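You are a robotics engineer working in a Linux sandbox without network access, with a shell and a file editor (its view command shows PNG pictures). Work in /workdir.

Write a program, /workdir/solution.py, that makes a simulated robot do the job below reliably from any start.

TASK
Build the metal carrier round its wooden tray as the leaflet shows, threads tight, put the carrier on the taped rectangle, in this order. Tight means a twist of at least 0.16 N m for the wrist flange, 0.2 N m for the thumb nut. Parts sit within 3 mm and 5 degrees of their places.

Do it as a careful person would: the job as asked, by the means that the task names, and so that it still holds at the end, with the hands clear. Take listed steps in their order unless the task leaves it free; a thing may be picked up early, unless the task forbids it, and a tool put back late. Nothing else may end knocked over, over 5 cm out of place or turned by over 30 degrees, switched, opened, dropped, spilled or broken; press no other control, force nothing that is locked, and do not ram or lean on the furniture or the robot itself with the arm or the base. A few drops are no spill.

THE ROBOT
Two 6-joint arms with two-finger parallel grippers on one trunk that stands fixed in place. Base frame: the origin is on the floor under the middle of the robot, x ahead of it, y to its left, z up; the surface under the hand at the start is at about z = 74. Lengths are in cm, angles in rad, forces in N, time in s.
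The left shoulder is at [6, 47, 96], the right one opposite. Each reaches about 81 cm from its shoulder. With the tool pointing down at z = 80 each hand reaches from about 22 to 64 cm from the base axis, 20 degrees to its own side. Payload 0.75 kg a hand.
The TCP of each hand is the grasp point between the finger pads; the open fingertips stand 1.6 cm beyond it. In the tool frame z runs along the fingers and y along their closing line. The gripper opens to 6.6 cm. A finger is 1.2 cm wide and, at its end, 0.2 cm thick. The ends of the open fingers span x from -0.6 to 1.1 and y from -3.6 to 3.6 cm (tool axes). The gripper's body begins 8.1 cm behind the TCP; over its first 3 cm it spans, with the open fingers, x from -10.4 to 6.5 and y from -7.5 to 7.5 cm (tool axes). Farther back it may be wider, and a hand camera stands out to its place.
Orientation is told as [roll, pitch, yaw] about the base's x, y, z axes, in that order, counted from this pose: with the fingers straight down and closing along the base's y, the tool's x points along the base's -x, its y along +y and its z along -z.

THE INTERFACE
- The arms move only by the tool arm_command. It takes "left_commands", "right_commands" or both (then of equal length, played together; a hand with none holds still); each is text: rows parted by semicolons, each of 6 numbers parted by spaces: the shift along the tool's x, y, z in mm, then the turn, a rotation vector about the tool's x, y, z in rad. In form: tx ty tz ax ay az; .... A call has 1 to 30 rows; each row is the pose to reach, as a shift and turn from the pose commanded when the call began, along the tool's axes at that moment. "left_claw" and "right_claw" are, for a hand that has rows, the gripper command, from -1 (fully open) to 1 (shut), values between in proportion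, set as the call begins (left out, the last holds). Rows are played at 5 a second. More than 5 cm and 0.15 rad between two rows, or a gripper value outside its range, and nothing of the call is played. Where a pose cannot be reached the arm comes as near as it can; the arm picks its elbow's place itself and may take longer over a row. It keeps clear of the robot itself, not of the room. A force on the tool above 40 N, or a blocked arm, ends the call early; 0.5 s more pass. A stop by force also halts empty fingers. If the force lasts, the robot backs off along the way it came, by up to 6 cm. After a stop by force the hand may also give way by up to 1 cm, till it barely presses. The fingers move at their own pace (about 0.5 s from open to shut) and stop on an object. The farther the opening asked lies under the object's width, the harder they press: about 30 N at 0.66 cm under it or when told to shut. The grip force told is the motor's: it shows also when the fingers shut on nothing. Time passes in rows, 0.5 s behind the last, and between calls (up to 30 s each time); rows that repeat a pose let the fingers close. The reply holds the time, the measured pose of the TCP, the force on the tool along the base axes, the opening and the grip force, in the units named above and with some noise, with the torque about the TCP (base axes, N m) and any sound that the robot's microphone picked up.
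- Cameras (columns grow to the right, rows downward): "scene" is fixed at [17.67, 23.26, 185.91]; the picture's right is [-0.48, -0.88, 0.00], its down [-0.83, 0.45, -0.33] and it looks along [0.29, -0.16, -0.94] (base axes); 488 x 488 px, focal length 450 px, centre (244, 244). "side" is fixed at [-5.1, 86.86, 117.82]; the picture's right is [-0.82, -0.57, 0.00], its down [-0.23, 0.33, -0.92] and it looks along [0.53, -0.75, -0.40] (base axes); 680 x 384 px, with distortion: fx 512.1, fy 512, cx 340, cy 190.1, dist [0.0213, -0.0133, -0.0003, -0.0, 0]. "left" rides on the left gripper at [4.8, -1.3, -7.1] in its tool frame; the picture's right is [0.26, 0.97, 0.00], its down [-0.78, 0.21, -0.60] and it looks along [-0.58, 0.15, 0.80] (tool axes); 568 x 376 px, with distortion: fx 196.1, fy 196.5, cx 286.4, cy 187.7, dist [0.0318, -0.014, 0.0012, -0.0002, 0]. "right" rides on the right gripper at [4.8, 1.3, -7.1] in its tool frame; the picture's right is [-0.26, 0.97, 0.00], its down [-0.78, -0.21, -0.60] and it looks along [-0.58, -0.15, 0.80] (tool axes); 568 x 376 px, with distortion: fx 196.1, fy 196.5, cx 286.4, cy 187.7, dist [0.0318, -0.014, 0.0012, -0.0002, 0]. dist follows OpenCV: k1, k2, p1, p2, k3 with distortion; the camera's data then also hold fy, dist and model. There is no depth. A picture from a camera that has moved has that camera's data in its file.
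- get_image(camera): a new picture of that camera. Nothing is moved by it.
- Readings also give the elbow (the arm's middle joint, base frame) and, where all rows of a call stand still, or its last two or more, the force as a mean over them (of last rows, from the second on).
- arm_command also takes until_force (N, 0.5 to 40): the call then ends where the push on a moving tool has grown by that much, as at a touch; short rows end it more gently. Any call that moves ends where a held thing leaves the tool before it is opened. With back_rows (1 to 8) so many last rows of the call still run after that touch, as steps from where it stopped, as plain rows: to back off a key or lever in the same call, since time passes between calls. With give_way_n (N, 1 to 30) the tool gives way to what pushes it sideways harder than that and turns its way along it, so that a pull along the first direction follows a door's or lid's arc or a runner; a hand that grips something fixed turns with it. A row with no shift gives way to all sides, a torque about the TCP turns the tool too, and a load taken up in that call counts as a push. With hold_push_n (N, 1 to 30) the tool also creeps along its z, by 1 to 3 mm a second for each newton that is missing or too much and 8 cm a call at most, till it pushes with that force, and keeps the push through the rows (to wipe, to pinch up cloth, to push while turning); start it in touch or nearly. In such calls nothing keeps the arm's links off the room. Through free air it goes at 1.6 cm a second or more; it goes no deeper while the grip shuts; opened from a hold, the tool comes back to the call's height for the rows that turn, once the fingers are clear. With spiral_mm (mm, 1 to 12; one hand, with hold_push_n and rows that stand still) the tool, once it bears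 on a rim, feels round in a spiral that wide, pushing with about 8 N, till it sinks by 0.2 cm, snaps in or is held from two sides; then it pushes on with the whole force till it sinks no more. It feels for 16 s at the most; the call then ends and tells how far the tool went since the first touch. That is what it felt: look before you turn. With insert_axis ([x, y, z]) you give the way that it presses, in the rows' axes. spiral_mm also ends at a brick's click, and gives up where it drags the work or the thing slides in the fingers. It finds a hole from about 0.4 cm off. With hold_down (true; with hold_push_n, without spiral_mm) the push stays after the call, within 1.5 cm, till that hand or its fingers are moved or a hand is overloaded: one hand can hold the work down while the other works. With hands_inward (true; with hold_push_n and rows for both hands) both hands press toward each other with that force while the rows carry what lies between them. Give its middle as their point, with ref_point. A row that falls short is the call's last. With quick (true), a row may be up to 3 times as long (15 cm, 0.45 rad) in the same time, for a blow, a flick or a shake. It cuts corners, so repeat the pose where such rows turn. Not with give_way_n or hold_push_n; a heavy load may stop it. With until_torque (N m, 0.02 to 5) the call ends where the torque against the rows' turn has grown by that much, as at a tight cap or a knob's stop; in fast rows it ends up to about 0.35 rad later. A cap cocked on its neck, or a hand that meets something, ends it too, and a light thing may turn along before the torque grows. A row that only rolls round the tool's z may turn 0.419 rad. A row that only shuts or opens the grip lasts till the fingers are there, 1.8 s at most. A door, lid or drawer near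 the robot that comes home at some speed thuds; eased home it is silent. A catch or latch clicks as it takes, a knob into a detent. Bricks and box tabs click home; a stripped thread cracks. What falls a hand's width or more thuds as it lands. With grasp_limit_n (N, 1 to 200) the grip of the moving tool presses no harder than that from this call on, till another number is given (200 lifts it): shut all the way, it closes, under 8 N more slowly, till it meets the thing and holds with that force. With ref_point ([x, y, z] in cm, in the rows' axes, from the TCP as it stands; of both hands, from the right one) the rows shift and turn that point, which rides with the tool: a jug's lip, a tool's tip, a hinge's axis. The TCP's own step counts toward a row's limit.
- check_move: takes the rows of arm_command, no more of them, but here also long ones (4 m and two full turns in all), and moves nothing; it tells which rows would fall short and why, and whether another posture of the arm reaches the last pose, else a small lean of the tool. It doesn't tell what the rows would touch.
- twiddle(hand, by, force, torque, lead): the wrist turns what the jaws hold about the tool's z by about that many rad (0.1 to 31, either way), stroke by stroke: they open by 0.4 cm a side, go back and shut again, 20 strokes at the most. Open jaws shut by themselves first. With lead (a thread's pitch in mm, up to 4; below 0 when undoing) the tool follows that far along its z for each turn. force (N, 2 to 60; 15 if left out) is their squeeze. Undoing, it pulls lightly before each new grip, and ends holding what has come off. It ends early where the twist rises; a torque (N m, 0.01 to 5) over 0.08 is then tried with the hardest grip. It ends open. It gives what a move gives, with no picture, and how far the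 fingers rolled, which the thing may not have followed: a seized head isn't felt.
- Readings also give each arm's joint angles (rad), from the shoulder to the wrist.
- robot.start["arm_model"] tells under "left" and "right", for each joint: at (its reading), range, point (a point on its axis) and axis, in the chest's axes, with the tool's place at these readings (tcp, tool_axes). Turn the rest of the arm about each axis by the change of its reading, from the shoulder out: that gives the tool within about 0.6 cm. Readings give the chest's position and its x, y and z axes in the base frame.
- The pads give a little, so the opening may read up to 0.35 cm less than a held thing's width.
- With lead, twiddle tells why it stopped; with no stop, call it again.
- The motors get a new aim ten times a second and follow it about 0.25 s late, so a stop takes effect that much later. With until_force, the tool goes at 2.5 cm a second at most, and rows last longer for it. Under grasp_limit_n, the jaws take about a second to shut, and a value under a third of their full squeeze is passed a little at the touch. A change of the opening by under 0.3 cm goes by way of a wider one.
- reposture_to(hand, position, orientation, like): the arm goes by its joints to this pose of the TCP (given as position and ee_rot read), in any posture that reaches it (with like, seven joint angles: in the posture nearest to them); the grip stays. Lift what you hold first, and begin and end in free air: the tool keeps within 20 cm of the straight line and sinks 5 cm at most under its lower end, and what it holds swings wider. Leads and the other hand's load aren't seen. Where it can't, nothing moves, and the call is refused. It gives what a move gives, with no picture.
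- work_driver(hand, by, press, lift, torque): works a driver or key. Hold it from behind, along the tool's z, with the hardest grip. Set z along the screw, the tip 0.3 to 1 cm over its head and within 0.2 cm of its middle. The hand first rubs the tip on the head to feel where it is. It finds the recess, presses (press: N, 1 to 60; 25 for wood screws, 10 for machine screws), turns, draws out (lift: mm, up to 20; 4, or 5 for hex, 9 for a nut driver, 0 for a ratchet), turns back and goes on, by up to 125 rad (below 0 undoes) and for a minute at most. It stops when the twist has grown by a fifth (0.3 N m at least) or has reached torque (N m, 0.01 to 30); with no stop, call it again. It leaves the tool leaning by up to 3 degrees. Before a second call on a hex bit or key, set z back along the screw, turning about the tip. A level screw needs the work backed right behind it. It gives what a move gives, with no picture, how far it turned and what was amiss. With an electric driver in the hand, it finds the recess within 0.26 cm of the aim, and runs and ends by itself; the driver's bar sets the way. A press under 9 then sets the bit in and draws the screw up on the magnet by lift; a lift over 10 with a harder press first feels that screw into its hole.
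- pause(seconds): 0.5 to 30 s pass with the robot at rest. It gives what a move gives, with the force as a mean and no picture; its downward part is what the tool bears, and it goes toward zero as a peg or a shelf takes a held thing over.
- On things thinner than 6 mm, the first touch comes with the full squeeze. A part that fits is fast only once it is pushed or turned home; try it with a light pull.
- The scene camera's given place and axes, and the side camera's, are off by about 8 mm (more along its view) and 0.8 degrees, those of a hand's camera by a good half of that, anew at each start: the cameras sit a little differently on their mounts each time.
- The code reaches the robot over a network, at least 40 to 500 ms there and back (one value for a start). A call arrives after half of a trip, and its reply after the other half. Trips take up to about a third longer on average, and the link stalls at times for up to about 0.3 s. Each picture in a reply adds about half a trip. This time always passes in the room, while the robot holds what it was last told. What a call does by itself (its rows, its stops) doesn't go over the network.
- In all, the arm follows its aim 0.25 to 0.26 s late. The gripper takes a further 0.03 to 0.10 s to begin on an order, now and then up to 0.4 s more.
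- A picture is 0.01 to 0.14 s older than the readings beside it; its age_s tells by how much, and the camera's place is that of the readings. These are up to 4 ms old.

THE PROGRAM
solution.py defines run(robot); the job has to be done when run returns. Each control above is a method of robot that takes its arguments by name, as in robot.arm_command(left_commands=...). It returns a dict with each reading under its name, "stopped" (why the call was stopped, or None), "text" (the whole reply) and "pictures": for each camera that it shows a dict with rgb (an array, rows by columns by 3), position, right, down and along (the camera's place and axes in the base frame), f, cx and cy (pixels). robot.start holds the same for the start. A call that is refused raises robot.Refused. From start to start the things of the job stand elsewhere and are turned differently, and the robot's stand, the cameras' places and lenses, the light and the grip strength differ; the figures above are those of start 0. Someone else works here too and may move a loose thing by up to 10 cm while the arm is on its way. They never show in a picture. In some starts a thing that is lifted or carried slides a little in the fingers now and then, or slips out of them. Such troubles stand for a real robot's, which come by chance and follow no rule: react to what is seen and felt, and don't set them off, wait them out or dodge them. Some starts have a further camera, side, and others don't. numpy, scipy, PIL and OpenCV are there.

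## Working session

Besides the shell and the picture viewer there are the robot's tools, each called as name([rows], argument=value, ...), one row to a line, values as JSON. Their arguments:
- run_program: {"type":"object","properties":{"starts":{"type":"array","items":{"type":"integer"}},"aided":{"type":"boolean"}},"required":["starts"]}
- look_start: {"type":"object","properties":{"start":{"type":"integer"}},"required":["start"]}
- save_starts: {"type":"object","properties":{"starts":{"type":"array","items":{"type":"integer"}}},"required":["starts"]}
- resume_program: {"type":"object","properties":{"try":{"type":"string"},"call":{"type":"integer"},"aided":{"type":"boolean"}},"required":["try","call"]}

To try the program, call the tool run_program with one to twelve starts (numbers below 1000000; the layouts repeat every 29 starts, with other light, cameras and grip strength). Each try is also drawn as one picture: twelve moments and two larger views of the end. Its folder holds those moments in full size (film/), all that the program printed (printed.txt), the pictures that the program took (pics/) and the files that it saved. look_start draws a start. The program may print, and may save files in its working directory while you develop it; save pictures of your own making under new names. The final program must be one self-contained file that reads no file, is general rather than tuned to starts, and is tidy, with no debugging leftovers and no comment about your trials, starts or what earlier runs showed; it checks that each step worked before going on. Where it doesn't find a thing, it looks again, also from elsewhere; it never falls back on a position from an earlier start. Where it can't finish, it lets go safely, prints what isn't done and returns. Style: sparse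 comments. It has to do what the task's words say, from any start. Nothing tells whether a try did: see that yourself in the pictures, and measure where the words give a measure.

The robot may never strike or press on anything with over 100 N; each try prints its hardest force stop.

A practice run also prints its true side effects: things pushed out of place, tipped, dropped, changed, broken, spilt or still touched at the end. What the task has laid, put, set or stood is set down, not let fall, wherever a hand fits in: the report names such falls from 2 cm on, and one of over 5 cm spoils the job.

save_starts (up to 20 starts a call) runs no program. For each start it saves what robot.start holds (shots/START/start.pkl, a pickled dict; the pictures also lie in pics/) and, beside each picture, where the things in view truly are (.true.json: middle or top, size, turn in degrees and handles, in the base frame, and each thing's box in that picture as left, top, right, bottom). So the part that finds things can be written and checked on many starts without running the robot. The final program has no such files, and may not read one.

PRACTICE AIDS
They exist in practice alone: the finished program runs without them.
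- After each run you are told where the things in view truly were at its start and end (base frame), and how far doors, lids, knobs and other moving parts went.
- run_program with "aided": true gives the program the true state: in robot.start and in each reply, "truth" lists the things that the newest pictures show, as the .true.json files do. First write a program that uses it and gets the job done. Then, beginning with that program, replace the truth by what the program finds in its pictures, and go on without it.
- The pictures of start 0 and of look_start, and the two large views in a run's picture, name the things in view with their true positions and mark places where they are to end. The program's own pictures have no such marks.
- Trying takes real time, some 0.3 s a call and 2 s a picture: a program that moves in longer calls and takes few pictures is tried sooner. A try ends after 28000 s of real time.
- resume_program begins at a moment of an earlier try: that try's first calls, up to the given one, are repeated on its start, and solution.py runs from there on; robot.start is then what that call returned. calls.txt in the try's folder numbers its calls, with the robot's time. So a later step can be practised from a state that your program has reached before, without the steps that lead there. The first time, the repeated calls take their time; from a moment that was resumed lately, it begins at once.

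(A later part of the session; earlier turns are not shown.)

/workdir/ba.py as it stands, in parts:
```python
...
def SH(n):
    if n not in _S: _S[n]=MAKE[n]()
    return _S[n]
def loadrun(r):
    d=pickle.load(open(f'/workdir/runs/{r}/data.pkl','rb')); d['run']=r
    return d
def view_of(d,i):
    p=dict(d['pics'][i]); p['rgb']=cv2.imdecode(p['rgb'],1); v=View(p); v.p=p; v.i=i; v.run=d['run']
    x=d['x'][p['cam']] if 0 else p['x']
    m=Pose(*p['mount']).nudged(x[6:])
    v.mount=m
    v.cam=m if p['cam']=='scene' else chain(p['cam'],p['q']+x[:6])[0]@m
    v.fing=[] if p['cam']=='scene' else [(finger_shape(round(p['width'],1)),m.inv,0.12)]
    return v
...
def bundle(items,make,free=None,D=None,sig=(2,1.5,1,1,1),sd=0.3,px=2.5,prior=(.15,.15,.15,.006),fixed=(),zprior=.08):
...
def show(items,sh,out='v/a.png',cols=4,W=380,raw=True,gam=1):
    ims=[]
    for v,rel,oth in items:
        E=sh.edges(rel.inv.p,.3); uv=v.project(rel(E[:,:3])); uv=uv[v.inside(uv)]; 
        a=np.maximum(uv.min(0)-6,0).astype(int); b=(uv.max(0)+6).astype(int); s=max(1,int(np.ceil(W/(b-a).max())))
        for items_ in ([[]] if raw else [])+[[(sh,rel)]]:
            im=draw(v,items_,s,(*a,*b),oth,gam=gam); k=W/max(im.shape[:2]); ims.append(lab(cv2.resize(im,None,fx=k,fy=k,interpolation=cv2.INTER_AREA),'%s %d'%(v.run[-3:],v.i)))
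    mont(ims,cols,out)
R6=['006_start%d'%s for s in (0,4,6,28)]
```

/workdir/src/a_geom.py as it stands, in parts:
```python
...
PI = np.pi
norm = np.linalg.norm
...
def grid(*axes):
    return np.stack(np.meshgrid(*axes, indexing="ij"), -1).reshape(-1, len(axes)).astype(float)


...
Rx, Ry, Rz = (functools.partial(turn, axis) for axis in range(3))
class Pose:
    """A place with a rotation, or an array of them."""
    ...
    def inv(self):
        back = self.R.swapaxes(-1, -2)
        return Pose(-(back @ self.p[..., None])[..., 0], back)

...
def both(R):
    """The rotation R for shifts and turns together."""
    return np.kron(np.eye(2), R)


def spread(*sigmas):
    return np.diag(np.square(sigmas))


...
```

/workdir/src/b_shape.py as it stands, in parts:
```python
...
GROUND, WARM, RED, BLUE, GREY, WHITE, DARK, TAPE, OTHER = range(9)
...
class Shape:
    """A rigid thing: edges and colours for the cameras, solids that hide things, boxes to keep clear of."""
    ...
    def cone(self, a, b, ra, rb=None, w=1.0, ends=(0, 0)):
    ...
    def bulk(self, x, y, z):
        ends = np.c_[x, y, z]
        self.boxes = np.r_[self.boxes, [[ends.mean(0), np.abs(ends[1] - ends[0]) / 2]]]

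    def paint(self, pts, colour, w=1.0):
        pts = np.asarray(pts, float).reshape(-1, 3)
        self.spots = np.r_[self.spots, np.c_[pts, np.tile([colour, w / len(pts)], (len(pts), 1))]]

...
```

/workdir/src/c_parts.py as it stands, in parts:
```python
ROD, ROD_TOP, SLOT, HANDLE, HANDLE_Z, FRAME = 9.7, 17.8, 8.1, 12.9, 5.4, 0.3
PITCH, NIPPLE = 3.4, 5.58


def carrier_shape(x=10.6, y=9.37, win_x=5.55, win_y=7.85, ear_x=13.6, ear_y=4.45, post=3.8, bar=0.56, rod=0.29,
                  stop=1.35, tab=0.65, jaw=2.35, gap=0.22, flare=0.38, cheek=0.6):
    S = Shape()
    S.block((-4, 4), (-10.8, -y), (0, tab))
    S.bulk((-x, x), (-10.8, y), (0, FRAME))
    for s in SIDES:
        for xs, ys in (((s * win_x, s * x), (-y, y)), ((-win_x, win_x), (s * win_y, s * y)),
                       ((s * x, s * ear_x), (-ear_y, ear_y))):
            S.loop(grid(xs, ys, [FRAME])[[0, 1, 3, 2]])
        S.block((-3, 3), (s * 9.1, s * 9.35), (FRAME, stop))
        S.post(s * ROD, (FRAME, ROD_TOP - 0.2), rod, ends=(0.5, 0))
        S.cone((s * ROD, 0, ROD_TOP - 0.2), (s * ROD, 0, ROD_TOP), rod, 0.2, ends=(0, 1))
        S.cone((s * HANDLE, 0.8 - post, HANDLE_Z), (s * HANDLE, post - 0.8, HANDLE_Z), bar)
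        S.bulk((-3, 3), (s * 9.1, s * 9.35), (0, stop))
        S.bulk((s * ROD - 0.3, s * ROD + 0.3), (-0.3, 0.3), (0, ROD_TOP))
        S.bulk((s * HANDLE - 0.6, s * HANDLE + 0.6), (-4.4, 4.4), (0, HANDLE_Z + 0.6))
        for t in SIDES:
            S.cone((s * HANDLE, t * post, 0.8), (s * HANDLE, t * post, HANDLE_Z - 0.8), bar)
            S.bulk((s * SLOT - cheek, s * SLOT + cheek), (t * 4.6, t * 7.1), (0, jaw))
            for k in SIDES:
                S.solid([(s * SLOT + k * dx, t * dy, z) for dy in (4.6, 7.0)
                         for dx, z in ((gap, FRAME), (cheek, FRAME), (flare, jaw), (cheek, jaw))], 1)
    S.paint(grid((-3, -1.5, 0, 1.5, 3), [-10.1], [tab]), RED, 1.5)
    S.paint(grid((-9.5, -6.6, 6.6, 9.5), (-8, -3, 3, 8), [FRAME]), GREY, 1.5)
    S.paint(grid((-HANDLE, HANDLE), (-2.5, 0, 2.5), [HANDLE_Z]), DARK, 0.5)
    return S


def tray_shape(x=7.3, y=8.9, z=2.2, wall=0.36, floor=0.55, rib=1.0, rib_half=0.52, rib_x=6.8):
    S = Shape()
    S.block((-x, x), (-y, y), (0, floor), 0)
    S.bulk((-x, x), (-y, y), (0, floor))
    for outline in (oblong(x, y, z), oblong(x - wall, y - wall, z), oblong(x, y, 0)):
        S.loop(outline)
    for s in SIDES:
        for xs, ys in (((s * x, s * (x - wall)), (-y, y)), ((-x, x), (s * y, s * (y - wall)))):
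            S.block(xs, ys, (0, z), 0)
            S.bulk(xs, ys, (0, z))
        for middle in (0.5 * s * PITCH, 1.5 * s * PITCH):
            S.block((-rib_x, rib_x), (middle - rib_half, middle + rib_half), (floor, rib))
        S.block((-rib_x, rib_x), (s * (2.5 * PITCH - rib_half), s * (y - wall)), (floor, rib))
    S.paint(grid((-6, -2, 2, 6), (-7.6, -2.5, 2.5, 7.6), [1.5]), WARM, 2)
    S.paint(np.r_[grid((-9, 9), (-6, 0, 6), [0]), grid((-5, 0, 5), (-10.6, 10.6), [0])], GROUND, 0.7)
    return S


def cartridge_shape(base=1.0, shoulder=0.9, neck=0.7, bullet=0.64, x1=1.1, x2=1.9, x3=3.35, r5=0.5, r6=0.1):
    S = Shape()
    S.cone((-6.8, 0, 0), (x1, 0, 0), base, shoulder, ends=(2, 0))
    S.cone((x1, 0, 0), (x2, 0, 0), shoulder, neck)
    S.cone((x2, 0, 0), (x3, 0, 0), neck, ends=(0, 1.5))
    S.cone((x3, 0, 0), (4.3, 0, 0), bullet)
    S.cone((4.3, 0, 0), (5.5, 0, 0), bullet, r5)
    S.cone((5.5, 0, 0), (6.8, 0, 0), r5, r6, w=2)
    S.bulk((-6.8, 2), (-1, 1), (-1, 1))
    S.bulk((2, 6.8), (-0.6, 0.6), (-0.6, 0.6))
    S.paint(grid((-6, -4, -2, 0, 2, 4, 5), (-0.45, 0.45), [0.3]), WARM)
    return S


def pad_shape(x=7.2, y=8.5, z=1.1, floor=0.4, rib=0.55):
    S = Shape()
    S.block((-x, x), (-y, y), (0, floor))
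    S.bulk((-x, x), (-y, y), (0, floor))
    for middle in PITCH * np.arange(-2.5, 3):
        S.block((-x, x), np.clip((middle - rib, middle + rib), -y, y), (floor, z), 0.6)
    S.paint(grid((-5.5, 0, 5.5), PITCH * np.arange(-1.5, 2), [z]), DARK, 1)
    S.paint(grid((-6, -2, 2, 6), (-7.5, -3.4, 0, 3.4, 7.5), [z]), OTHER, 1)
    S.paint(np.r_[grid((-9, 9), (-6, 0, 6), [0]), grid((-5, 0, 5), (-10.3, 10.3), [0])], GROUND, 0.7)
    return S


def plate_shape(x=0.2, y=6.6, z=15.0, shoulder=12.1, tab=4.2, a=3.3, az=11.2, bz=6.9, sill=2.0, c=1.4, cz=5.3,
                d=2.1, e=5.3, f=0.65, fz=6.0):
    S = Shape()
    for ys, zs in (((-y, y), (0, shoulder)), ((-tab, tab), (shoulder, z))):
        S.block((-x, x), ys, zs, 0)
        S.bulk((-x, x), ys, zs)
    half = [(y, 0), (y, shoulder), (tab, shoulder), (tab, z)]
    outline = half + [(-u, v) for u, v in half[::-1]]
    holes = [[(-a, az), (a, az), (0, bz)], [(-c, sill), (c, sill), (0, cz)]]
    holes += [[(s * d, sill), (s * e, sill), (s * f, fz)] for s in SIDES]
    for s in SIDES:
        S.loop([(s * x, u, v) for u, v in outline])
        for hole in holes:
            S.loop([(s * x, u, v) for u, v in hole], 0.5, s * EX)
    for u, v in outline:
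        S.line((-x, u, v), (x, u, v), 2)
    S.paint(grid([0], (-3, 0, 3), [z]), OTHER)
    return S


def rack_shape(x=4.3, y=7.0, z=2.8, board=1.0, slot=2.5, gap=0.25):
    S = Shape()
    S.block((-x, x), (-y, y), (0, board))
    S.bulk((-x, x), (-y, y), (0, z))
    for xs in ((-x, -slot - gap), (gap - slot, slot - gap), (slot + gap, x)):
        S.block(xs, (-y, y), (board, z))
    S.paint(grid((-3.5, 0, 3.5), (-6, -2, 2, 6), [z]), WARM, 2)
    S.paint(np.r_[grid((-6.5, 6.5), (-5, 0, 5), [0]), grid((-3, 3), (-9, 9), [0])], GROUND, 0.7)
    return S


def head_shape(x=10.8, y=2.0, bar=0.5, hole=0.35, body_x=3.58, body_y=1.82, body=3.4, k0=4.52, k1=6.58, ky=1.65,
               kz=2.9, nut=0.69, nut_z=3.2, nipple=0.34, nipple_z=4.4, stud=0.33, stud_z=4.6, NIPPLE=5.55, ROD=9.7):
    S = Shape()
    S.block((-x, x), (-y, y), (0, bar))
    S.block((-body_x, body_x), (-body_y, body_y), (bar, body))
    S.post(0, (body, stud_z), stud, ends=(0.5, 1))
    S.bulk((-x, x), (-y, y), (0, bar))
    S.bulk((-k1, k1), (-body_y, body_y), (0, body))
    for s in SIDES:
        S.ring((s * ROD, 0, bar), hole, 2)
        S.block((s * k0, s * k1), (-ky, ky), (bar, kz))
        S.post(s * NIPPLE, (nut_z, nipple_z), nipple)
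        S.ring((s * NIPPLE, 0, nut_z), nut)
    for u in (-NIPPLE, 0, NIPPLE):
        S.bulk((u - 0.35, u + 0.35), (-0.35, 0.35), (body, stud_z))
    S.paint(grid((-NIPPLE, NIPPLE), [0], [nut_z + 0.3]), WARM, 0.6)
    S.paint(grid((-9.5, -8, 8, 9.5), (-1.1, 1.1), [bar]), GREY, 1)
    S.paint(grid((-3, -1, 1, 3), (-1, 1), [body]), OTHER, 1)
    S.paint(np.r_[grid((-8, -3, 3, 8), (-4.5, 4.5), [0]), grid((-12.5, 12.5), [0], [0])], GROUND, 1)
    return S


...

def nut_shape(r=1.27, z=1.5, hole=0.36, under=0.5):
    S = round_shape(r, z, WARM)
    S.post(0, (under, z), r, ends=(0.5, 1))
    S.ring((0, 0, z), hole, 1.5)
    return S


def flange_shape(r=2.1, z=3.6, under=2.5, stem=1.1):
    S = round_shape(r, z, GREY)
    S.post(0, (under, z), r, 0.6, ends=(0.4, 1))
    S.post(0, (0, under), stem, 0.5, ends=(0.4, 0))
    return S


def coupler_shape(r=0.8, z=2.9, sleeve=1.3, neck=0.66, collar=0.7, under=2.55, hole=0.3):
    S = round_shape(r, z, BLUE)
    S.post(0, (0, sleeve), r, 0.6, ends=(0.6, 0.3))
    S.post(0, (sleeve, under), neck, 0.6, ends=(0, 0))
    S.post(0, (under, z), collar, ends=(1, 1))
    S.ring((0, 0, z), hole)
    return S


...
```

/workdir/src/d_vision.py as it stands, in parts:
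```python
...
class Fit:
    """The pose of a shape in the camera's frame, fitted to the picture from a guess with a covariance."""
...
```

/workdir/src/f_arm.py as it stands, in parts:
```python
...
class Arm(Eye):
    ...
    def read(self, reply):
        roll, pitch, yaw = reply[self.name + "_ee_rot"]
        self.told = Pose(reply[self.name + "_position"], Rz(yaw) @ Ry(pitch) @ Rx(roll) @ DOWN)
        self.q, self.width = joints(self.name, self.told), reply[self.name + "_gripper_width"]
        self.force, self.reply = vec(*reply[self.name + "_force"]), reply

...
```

View /workdir/v/a.png

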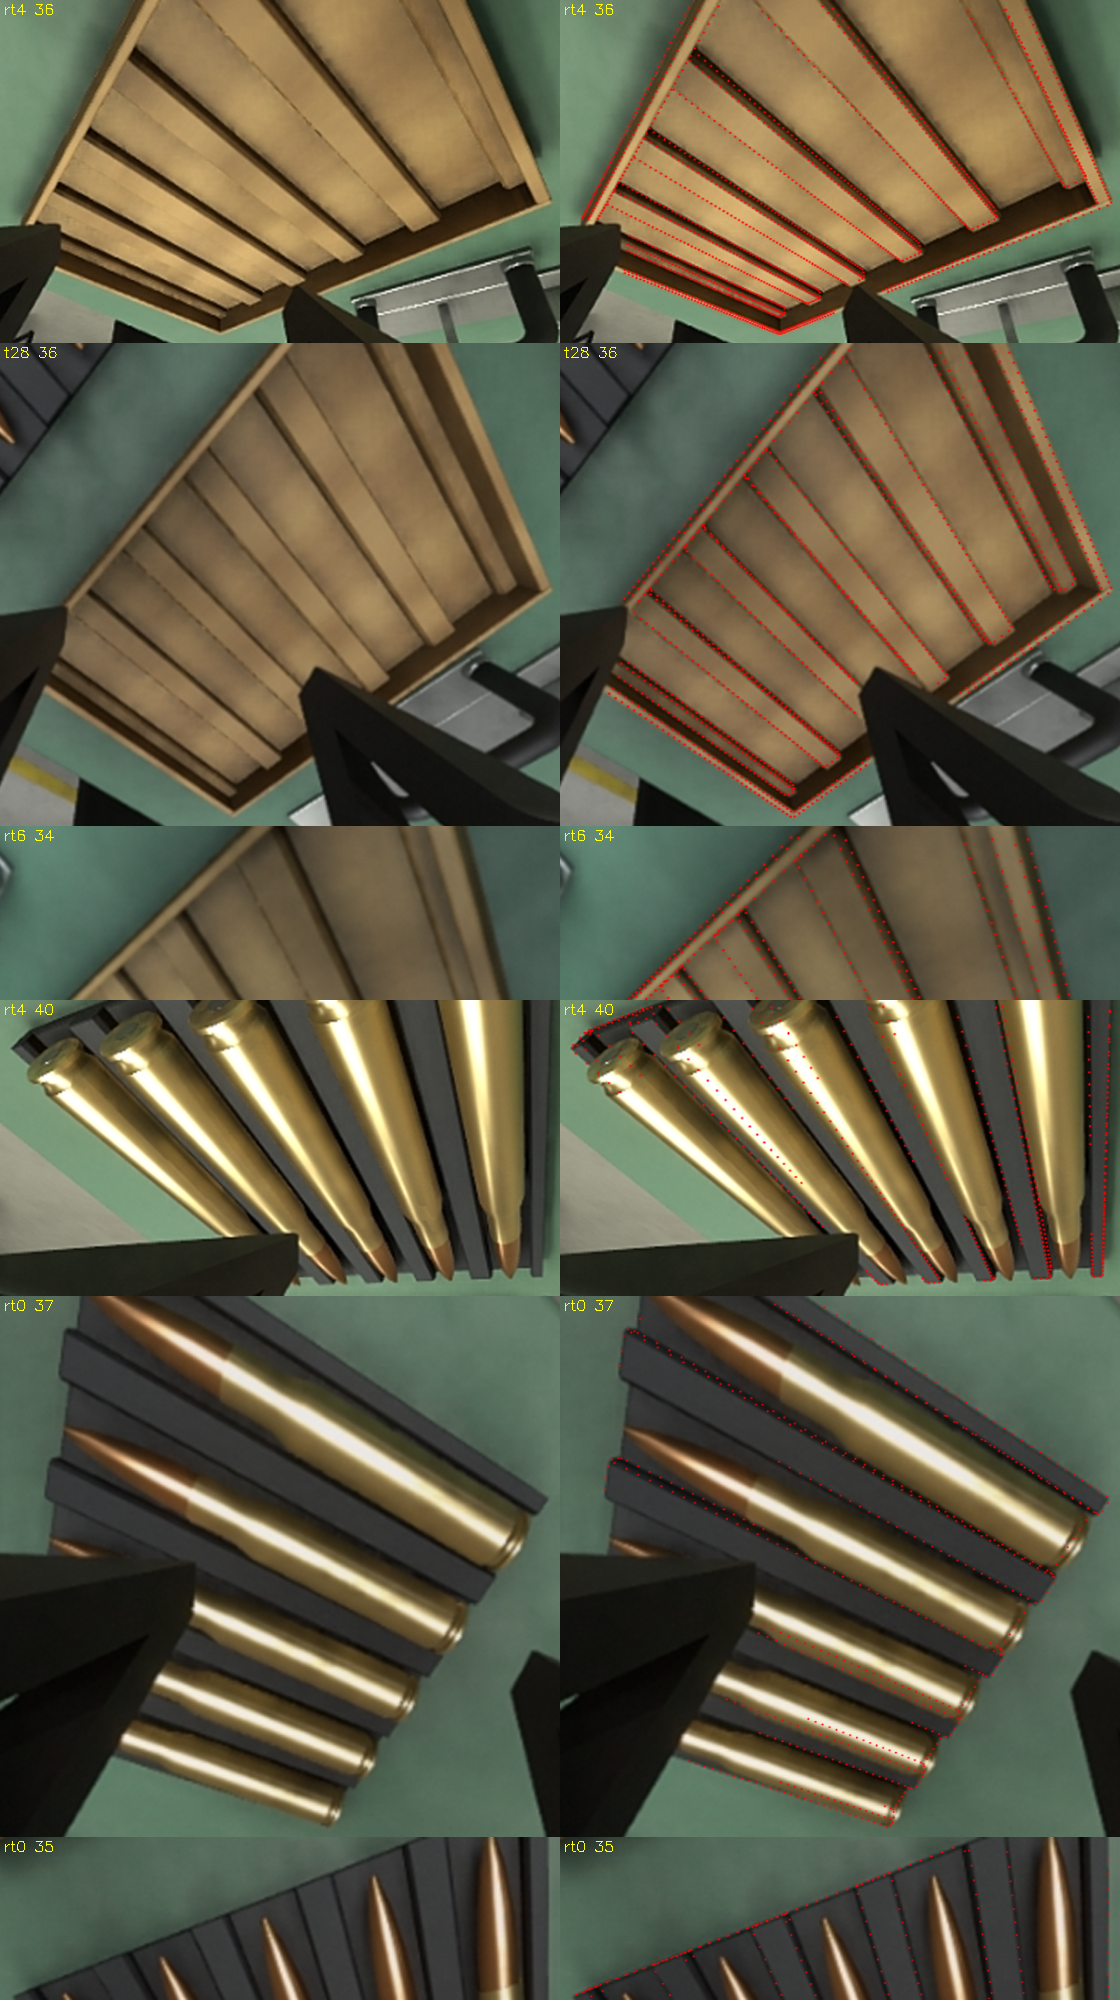

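View /workdir/v/b.png

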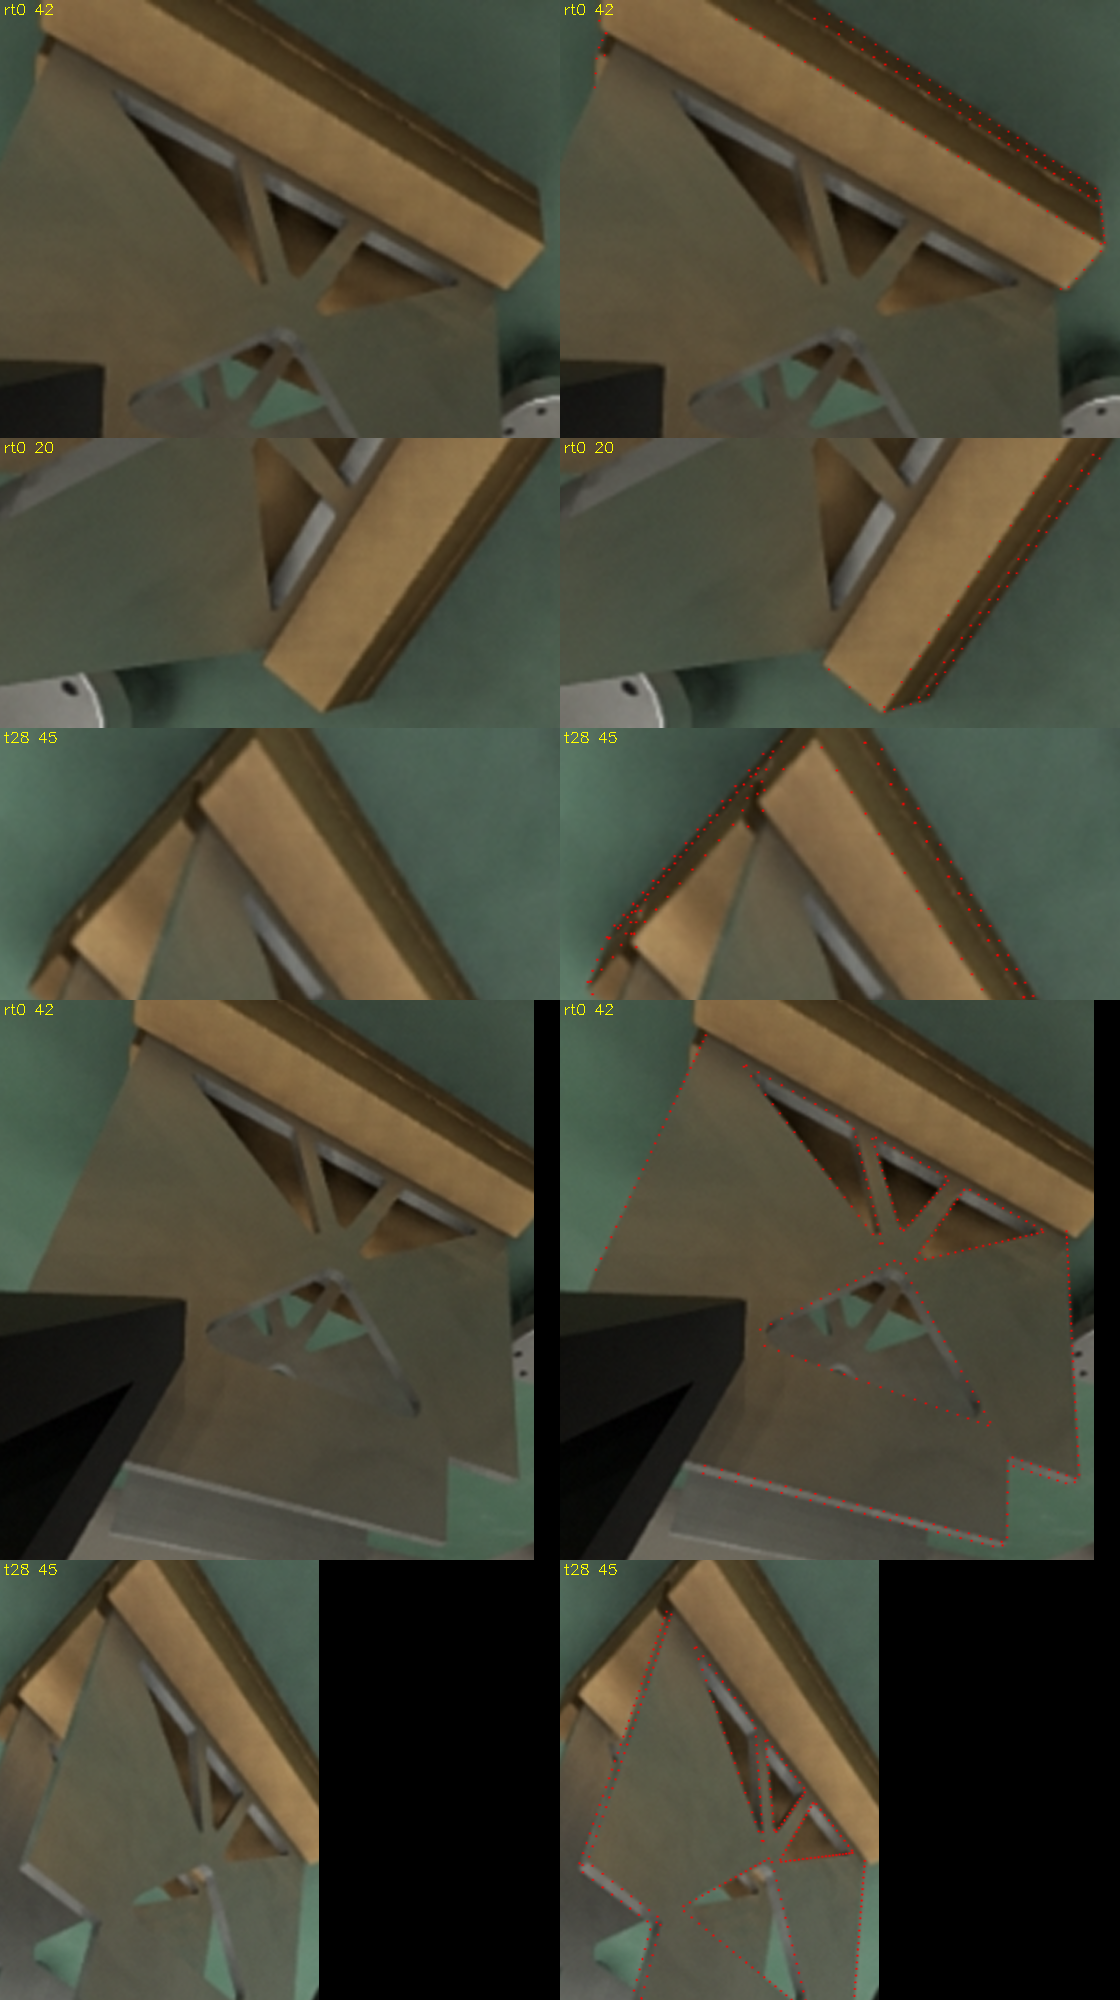

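```bash
cd /workdir; python - <<'EOF'
s=open('src/c_parts.py').read()
def rep(a,b):
    global s
    assert a in s,a
    s=s.replace(a,b)
rep("PITCH, NIPPLE = 3.4, 5.58","PITCH, NIPPLE = 3.4, 5.5")
rep("x=10.6, y=9.37, win_x=5.55, win_y=7.85, ear_x=13.6, ear_y=4.45, post=3.8, bar=0.56, rod=0.29,\n                  stop=1.35, tab=0.65, jaw=2.35, gap=0.22, flare=0.38, cheek=0.6","x=10.6, y=9.38, win_x=5.54, win_y=7.84, ear_x=13.6, ear_y=4.48, post=3.8, bar=0.56, rod=0.29,\n                  stop=1.35, tab=0.68, jaw=2.45, gap=0.22, flare=0.36, cheek=0.61")
rep("wall=0.36, floor=0.55, rib=1.0, rib_half=0.52, rib_x=6.8","wall=0.31, floor=0.42, rib=0.98, rib_half=0.545, rib_x=6.85")
rep("x=7.2, y=8.5, z=1.1, floor=0.4, rib=0.55","x=7.22, y=8.5, z=1.02, floor=0.3, rib=0.54")
rep("x=0.2, y=6.6, z=15.0, shoulder=12.1, tab=4.2, a=3.3, az=11.2, bz=6.9, sill=2.0, c=1.4, cz=5.3,\n                d=2.1, e=5.3, f=0.65, fz=6.0","x=0.2, y=6.6, z=15.0, shoulder=12.36, tab=4.0, a=3.48, az=11.58, bz=7.0, sill=2.17, c=1.45, cz=5.8,\n                d=2.1, e=5.57, f=0.5, fz=6.7")
rep("x=4.3, y=7.0, z=2.8, board=1.0, slot=2.5, gap=0.25","x=4.5, y=7.03, z=2.7, board=0.9, slot=2.5, gap=0.25")
rep("""x=10.8, y=2.0, bar=0.5, hole=0.35, body_x=3.58, body_y=1.82, body=3.4, k0=4.52, k1=6.58, ky=1.65,
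               kz=2.9, nut=0.69, nut_z=3.2, nipple=0.34, nipple_z=4.4, stud=0.33, stud_z=4.6, NIPPLE=5.55, ROD=9.7""","""x=10.8, y=1.97, bar=0.68, hole=0.34, body_x=3.52, body_y=1.81, body=3.26, k0=4.49, k1=6.56, ky=1.63,
               kz=2.86, nut=0.71, nut_z=3.16, nipple=0.34, nipple_z=4.3, stud=0.3, stud_z=4.6""")
rep("r=1.27, z=1.5, hole=0.36, under=0.5","r=1.26, z=1.5, hole=0.34, under=0.55")
rep("r=2.1, z=3.6, under=2.5, stem=1.1","r=2.1, z=3.6, under=2.6, stem=1.12")
rep("r=0.8, z=2.9, sleeve=1.3, neck=0.66, collar=0.7, under=2.55, hole=0.3","r=0.77, z=2.9, sleeve=1.25, neck=0.67, collar=0.75, under=2.62, hole=0.32")
open('src/c_parts.py','w').write(s)
EOF
cat > t7.py <<'EOF'
from ba import *
items=[]
sh=SH('cartridge')
for r in R6:
    d=loadrun(r)
    for i,p in enumerate(d['pics']):
        if p.get('tag')!='pad': continue
        v=view_of(d,i); f=[f for f in p['fits'] if p['state'][f['i']][0]=='pad'][-1]; pad=Pose(*f['rel'])
        out=[]
        for k in range(5):
            fs=[]
            for flip in (0,PI):
                rels=[pad@Pose((0,PITCH*(j-2),1.37),Rz(flip)@Ry(.012)) for j in range(5)]
                oth=v.fing+[(SH('pad'),pad,.06)]+[(sh,rels[j],.06) for j in range(5) if j!=k]
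                R=both(rels[k].R)
                F=Fit(v,sh,rels[k],R@spread(0.2, 0.08, 0.03, 0.001, 0.01, 0.015)@R.T,oth); F.oth=oth; F.flip=flip; fs.append(F)
            b=max(fs,key=lambda f:f.score); out.append('%.2f/%.2f(%.2f)'%(fs[0].score,fs[1].score,b.part))
            if b.part>.5: items.append([v,b.rel,b.oth]); out[-1]+=str(np.round((pad.inv@b.rel).p-(0,PITCH*(k-2),0),2))
        print(r,i,*out)
D=bundle(items,cartridge_shape,zprior=.04)
items.sort(key=lambda i:norm(i[1].p))
show(items[:12:3],cartridge_shape(**D),W=500,cols=2)
EOF
OMP_NUM_THREADS=1 python t7.py
```

```text
006_start0 35 0.90/1.35(0.65)[ 0.   -0.05  1.37] 0.84/1.35(0.98)[-0.   -0.04  1.37] 1.01/1.34(1.00)[ 0.01 -0.02  1.36] 0.96/1.30(1.00)[-0.01  0.01  1.36] 0.72/1.32(0.79)[-0.02  0.01  1.37]
006_start0 36 0.75/1.17(0.44) 0.73/1.05(0.40) 0.84/0.96(0.54)[-0.1   0.12  1.35] 0.87/1.29(1.00)[-0.05 -0.02  1.36] 0.74/1.32(1.00)[-0.06 -0.05  1.36]
006_start0 37 0.90/1.24(0.64)[-0.07  0.    1.38] 0.90/1.39(0.61)[-0.05 -0.02  1.37] 0.74/1.38(0.66)[-0.07 -0.06  1.37] 0.86/1.33(1.00)[-0.09 -0.05  1.36] 1.00/1.30(0.90)[-0.11 -0.02  1.36]
006_start0 38 0.95/1.33(0.92)[ 0.02 -0.02  1.37] 0.94/1.32(0.98)[-0.    0.01  1.37] 0.87/1.32(1.00)[0.12 0.02 1.38] 0.82/1.31(1.00)[-0.02  0.02  1.37] 0.83/1.12(0.92)[0.08 0.   1.37]
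006_start4 37 1.13/1.30(0.47) 1.01/1.33(0.73)[ 0.09 -0.03  1.37] 0.92/1.29(1.00)[-0.06 -0.03  1.36] 0.99/1.21(1.00)[-0.01 -0.06  1.35] 1.05/1.19(0.83)[ 0.02 -0.03  1.36]
006_start4 38 0.79/1.35(1.00)[-0.   -0.04  1.37] 0.88/1.32(1.00)[ 0.   -0.03  1.36] 0.83/1.23(1.00)[ 0.01 -0.07  1.35] 0.84/1.23(0.87)[ 0.02 -0.11  1.35] 0.74/1.21(0.70)[ 0.01 -0.04  1.36]
006_start4 39 0.90/1.27(1.00)[ 0.26 -0.02  1.37] 0.88/1.31(1.00)[-0.03  0.02  1.38] 0.93/1.16(1.00)[0.01 0.   1.37] 0.90/1.17(0.80)[-0.   -0.02  1.37] 0.73/0.96(0.57)[ 0.01 -0.03  1.37]
006_start4 40 0.70/1.38(0.65)[ 0.11 -0.02  1.39] 0.78/1.33(0.68)[ 0.14 -0.02  1.37] 0.84/1.24(0.84)[-0.06 -0.01  1.36] 0.80/1.15(0.77)[-0.02 -0.09  1.34] 0.78/1.17(0.49)
006_start6 37 0.97/1.17(0.83)[ 0.01 -0.02  1.38] 0.80/1.09(1.00)[ 0.09 -0.02  1.36] 0.84/1.09(0.85)[ 0.13 -0.17  1.36] 0.82/1.14(0.85)[ 0.14 -0.13  1.36] 0.84/1.12(0.85)[ 0.17 -0.11  1.35]
006_start6 38 0.79/1.34(1.00)[ 0.09 -0.04  1.37] 0.69/1.31(1.00)[ 0.14 -0.01  1.38] 0.81/1.20(1.00)[ 0.1  -0.01  1.37] 0.73/0.99(0.58)[ 0.14 -0.15  1.35] 0.83/1.02(0.72)[ 0.07 -0.04  1.37]
006_start6 39 0.85/1.23(1.00)[-0.02 -0.01  1.37] 0.92/1.29(1.00)[0.02 0.01 1.37] 0.83/1.14(1.00)[ 0.02 -0.02  1.36] 0.92/1.04(0.88)[ 0.08 -0.07  1.36] 0.78/0.95(0.92)[-0.   -0.1   1.35]
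006_start6 40 0.68/1.24(1.00)[ 0.02 -0.02  1.38] 0.74/1.29(1.00)[ 0.01 -0.02  1.36] 0.73/1.10(0.91)[ 0.03 -0.1   1.35] 0.73/1.21(0.82)[ 0.04 -0.12  1.35] 0.77/1.21(0.87)[ 0.04 -0.03  1.36]
006_start28 38 0.79/1.28(1.00)[ 0.33 -0.03  1.38] 0.78/1.29(1.00)[-0.   -0.04  1.37] 0.78/1.22(1.00)[ 0.35 -0.03  1.38] 0.72/1.31(0.56)[-0.03  0.02  1.38] 0.73/1.28(0.63)[-0.03  0.01  1.38]
006_start28 39 0.83/1.27(0.87)[ 0.08 -0.04  1.38] 0.87/1.36(1.00)[ 0.09 -0.03  1.37] 0.88/1.34(1.00)[ 0.14 -0.01  1.37] 0.84/1.35(1.00)[ 0.13 -0.01  1.37] 0.91/1.33(1.00)[0.12 0.01 1.38]
006_start28 40 0.90/1.26(0.84)[-0.09 -0.02  1.37] 0.91/1.32(1.00)[-0.   -0.06  1.37] 0.90/1.32(1.00)[-0.01 -0.05  1.36] 0.88/1.30(1.00)[-0.01 -0.04  1.35] 0.69/1.34(0.51)[-0.18 -0.02  1.37]
006_start28 41 0.93/1.19(1.00)[0.08 0.06 1.36] 0.68/1.20(1.00)[-0.01  0.05  1.36] 0.90/1.32(1.00)[ 0.15 -0.03  1.37] 0.86/1.34(1.00)[ 0.11 -0.02  1.37] 0.85/1.29(1.00)[ 0.15 -0.01  1.37]
base=1.044(4), shoulder=0.952(5), neck=0.691(4), bullet=0.616(5), x1=0.571(56), x2=1.632(53), x3=3.124(12), r5=0.447(7), r6=0.011(8)
rms,share [0.484 0.917] 76
```

View /workdir/v/a.png

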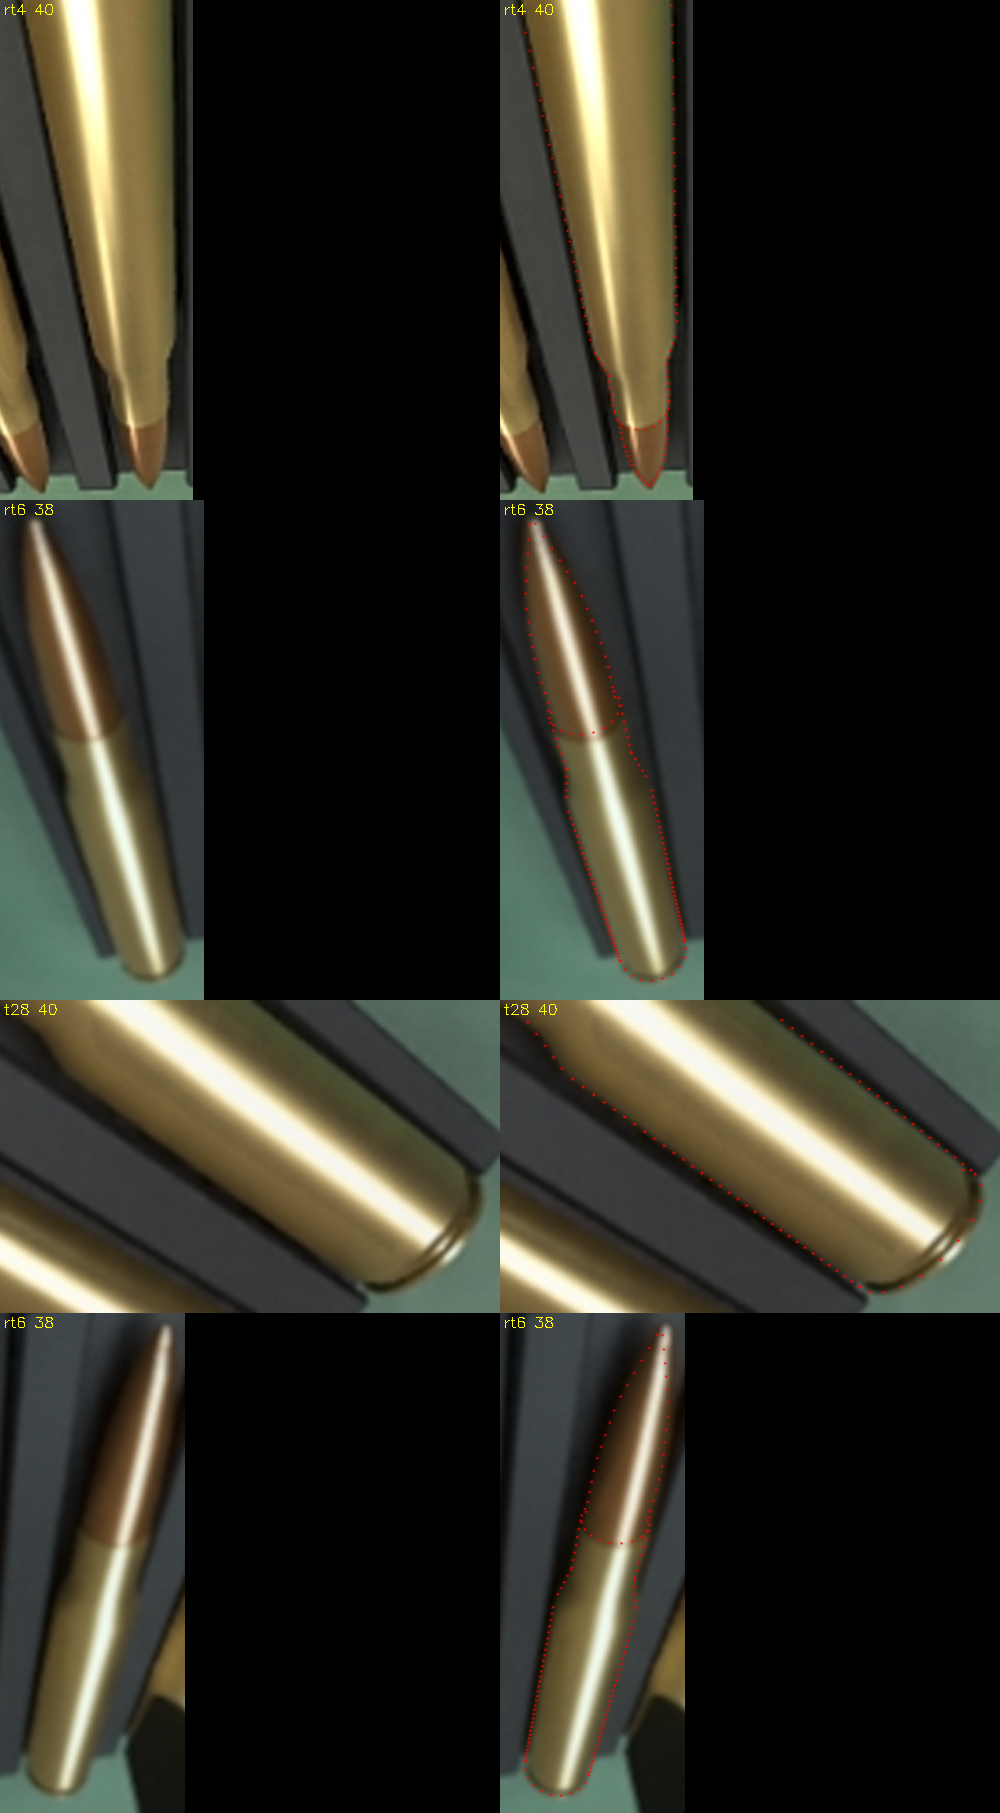

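```bash
cd /workdir; python - <<'EOF'
s=open('src/c_parts.py').read()
a=s.index("def cartridge_shape"); b=s.index("def pad_shape")
s=s[:a]+'''def cartridge_shape(base=1.03, shoulder=0.94, neck=0.7, bullet=0.63, x1=0.7, x2=1.6, x3=3.1, r5=0.47, r6=0.06,
                    rim=-6.6, groove=-6.2, rim_r=1.0, tip=6.8, r4=0.62):
    S = Shape()
    S.cone((-6.8, 0, 0), (rim, 0, 0), rim_r, ends=(1.5, 1))
    S.cone((groove, 0, 0), (x1, 0, 0), base, shoulder, ends=(1, 0))
    S.cone((x1, 0, 0), (x2, 0, 0), shoulder, neck)
    S.cone((x2, 0, 0), (x3, 0, 0), neck, ends=(0, 1.5))
    S.cone((x3, 0, 0), (4.3, 0, 0), bullet, r4)
    S.cone((4.3, 0, 0), (5.5, 0, 0), r4, r5)
    S.cone((5.5, 0, 0), (tip, 0, 0), r5, r6, w=2)
    S.bulk((-6.8, 2), (-1, 1), (-1, 1))
    S.bulk((2, 6.8), (-0.6, 0.6), (-0.6, 0.6))
    S.paint(grid((-6, -4, -2, 0, 2, 4, 5), (-0.45, 0.45), [0.3]), WARM)
    return S


'''+s[b:]
open('src/c_parts.py','w').write(s)
EOF
sed -i 's/D=bundle(items,cartridge_shape,zprior=.04)/D=bundle(items,cartridge_shape,zprior=.04,fixed=["tip"],sig=(1.5,1,1,1,.8,.8))/; s/^show(items.*/ims=[]\nfor v,rel,o in items[:48:4]:\n    c=v.project(rel(vec(-6.4,0,0))).astype(int)\n    if v.inside(c,25): ims+=[draw(v,k,6,(*(c-24),*(c+24)),o) for k in ([],[(cartridge_shape(**D),rel)])]\nmont(ims[:12],4)/' t7.py; OMP_NUM_THREADS=1 python t7.py | cut -c1-190 | tail -12
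```

```text
006_start4 39 0.92/1.34(1.00)[ 0.01 -0.02  1.36] 0.85/1.31(1.00)[0.02 0.01 1.36] 0.84/1.20(1.00)[ 0.03 -0.02  1.36] 0.87/1.18(0.83)[ 0.04 -0.05  1.37] 0.70/1.09(0.64)[0.11 0.05 1.38]
006_start4 40 0.67/1.37(0.60)[-0.08 -0.02  1.37] 0.77/1.36(0.68)[-0.05 -0.01  1.37] 0.78/1.24(0.86)[-0.05 -0.01  1.36] 0.71/1.08(0.95)[-0.03 -0.02  1.36] 0.76/1.08(0.51)[-0.03 -0.02  1.37]
006_start6 37 0.92/1.18(0.86)[ 0.03 -0.02  1.38] 0.82/1.12(1.00)[ 0.07 -0.03  1.37] 0.76/1.04(0.84)[ 0.11 -0.18  1.36] 0.78/1.06(0.83)[ 0.13 -0.15  1.36] 0.82/1.09(0.83)[ 0.12 -0.1   1.36]
006_start6 38 0.79/1.35(1.00)[ 0.04 -0.04  1.38] 0.71/1.33(1.00)[ 0.04 -0.01  1.38] 0.76/1.22(1.00)[ 0.02 -0.02  1.37] 0.59/0.97(0.51)[ 0.02 -0.16  1.34] 0.63/1.11(0.59)[ 0.04 -0.03  1.36]
006_start6 39 0.81/1.29(1.00)[ 0.05 -0.01  1.37] 0.86/1.31(1.00)[0.07 0.01 1.37] 0.82/1.17(1.00)[ 0.06 -0.04  1.36] 0.82/1.11(0.83)[ 0.08 -0.07  1.37] 0.75/1.03(1.00)[ 0.08 -0.03  1.37]
006_start6 40 0.66/1.24(1.00)[-0.02 -0.02  1.39] 0.74/1.28(1.00)[-0.02 -0.03  1.37] 0.69/1.04(0.90)[ 0.02 -0.1   1.35] 0.60/1.16(0.80)[ 0.07 -0.14  1.34] 0.68/1.14(0.79)[ 0.05 -0.07  1.36]
006_start28 38 0.82/1.21(1.00)[ 0.28 -0.02  1.38] 0.74/1.21(1.00)[ 0.26 -0.04  1.38] 0.76/1.19(1.00)[ 0.25 -0.03  1.38] 0.79/1.26(0.62)[-0.03  0.02  1.37] 0.66/1.21(0.69)[-0.02  0.    1.37]
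006_start28 39 0.82/1.31(0.90)[-0.   -0.03  1.38] 0.86/1.37(1.00)[ 0.03 -0.02  1.37] 0.79/1.38(1.00)[ 0.06 -0.01  1.37] 0.86/1.38(1.00)[ 0.03 -0.01  1.37] 0.79/1.36(1.00)[0.02 0.   1.38]
006_start28 40 0.97/1.29(0.87)[ 0.04 -0.02  1.37] 0.81/1.34(1.00)[ 0.06 -0.05  1.37] 0.68/1.35(1.00)[ 0.05 -0.04  1.37] 0.81/1.35(1.00)[ 0.03 -0.04  1.37] 0.67/1.34(0.58)[-0.05 -0.02  1.37]
006_start28 41 0.85/1.18(1.00)[0.04 0.06 1.36] 0.69/1.24(1.00)[0.02 0.06 1.36] 0.78/1.36(1.00)[ 0.08 -0.02  1.37] 0.81/1.37(1.00)[ 0.06 -0.01  1.37] 0.81/1.37(1.00)[ 0.05 -0.01  1.37]
base=1.051(3), shoulder=0.935(4), neck=0.704(4), bullet=0.656(8), x1=0.709(46), x2=1.583(44), x3=3.006(10), r5=0.468(5), r6=0.040(7), rim=-6.719(7), groove=-6.262(7), rim_r=1.008(5), r4=0.60
rms,share [0.449 0.879] 78
```

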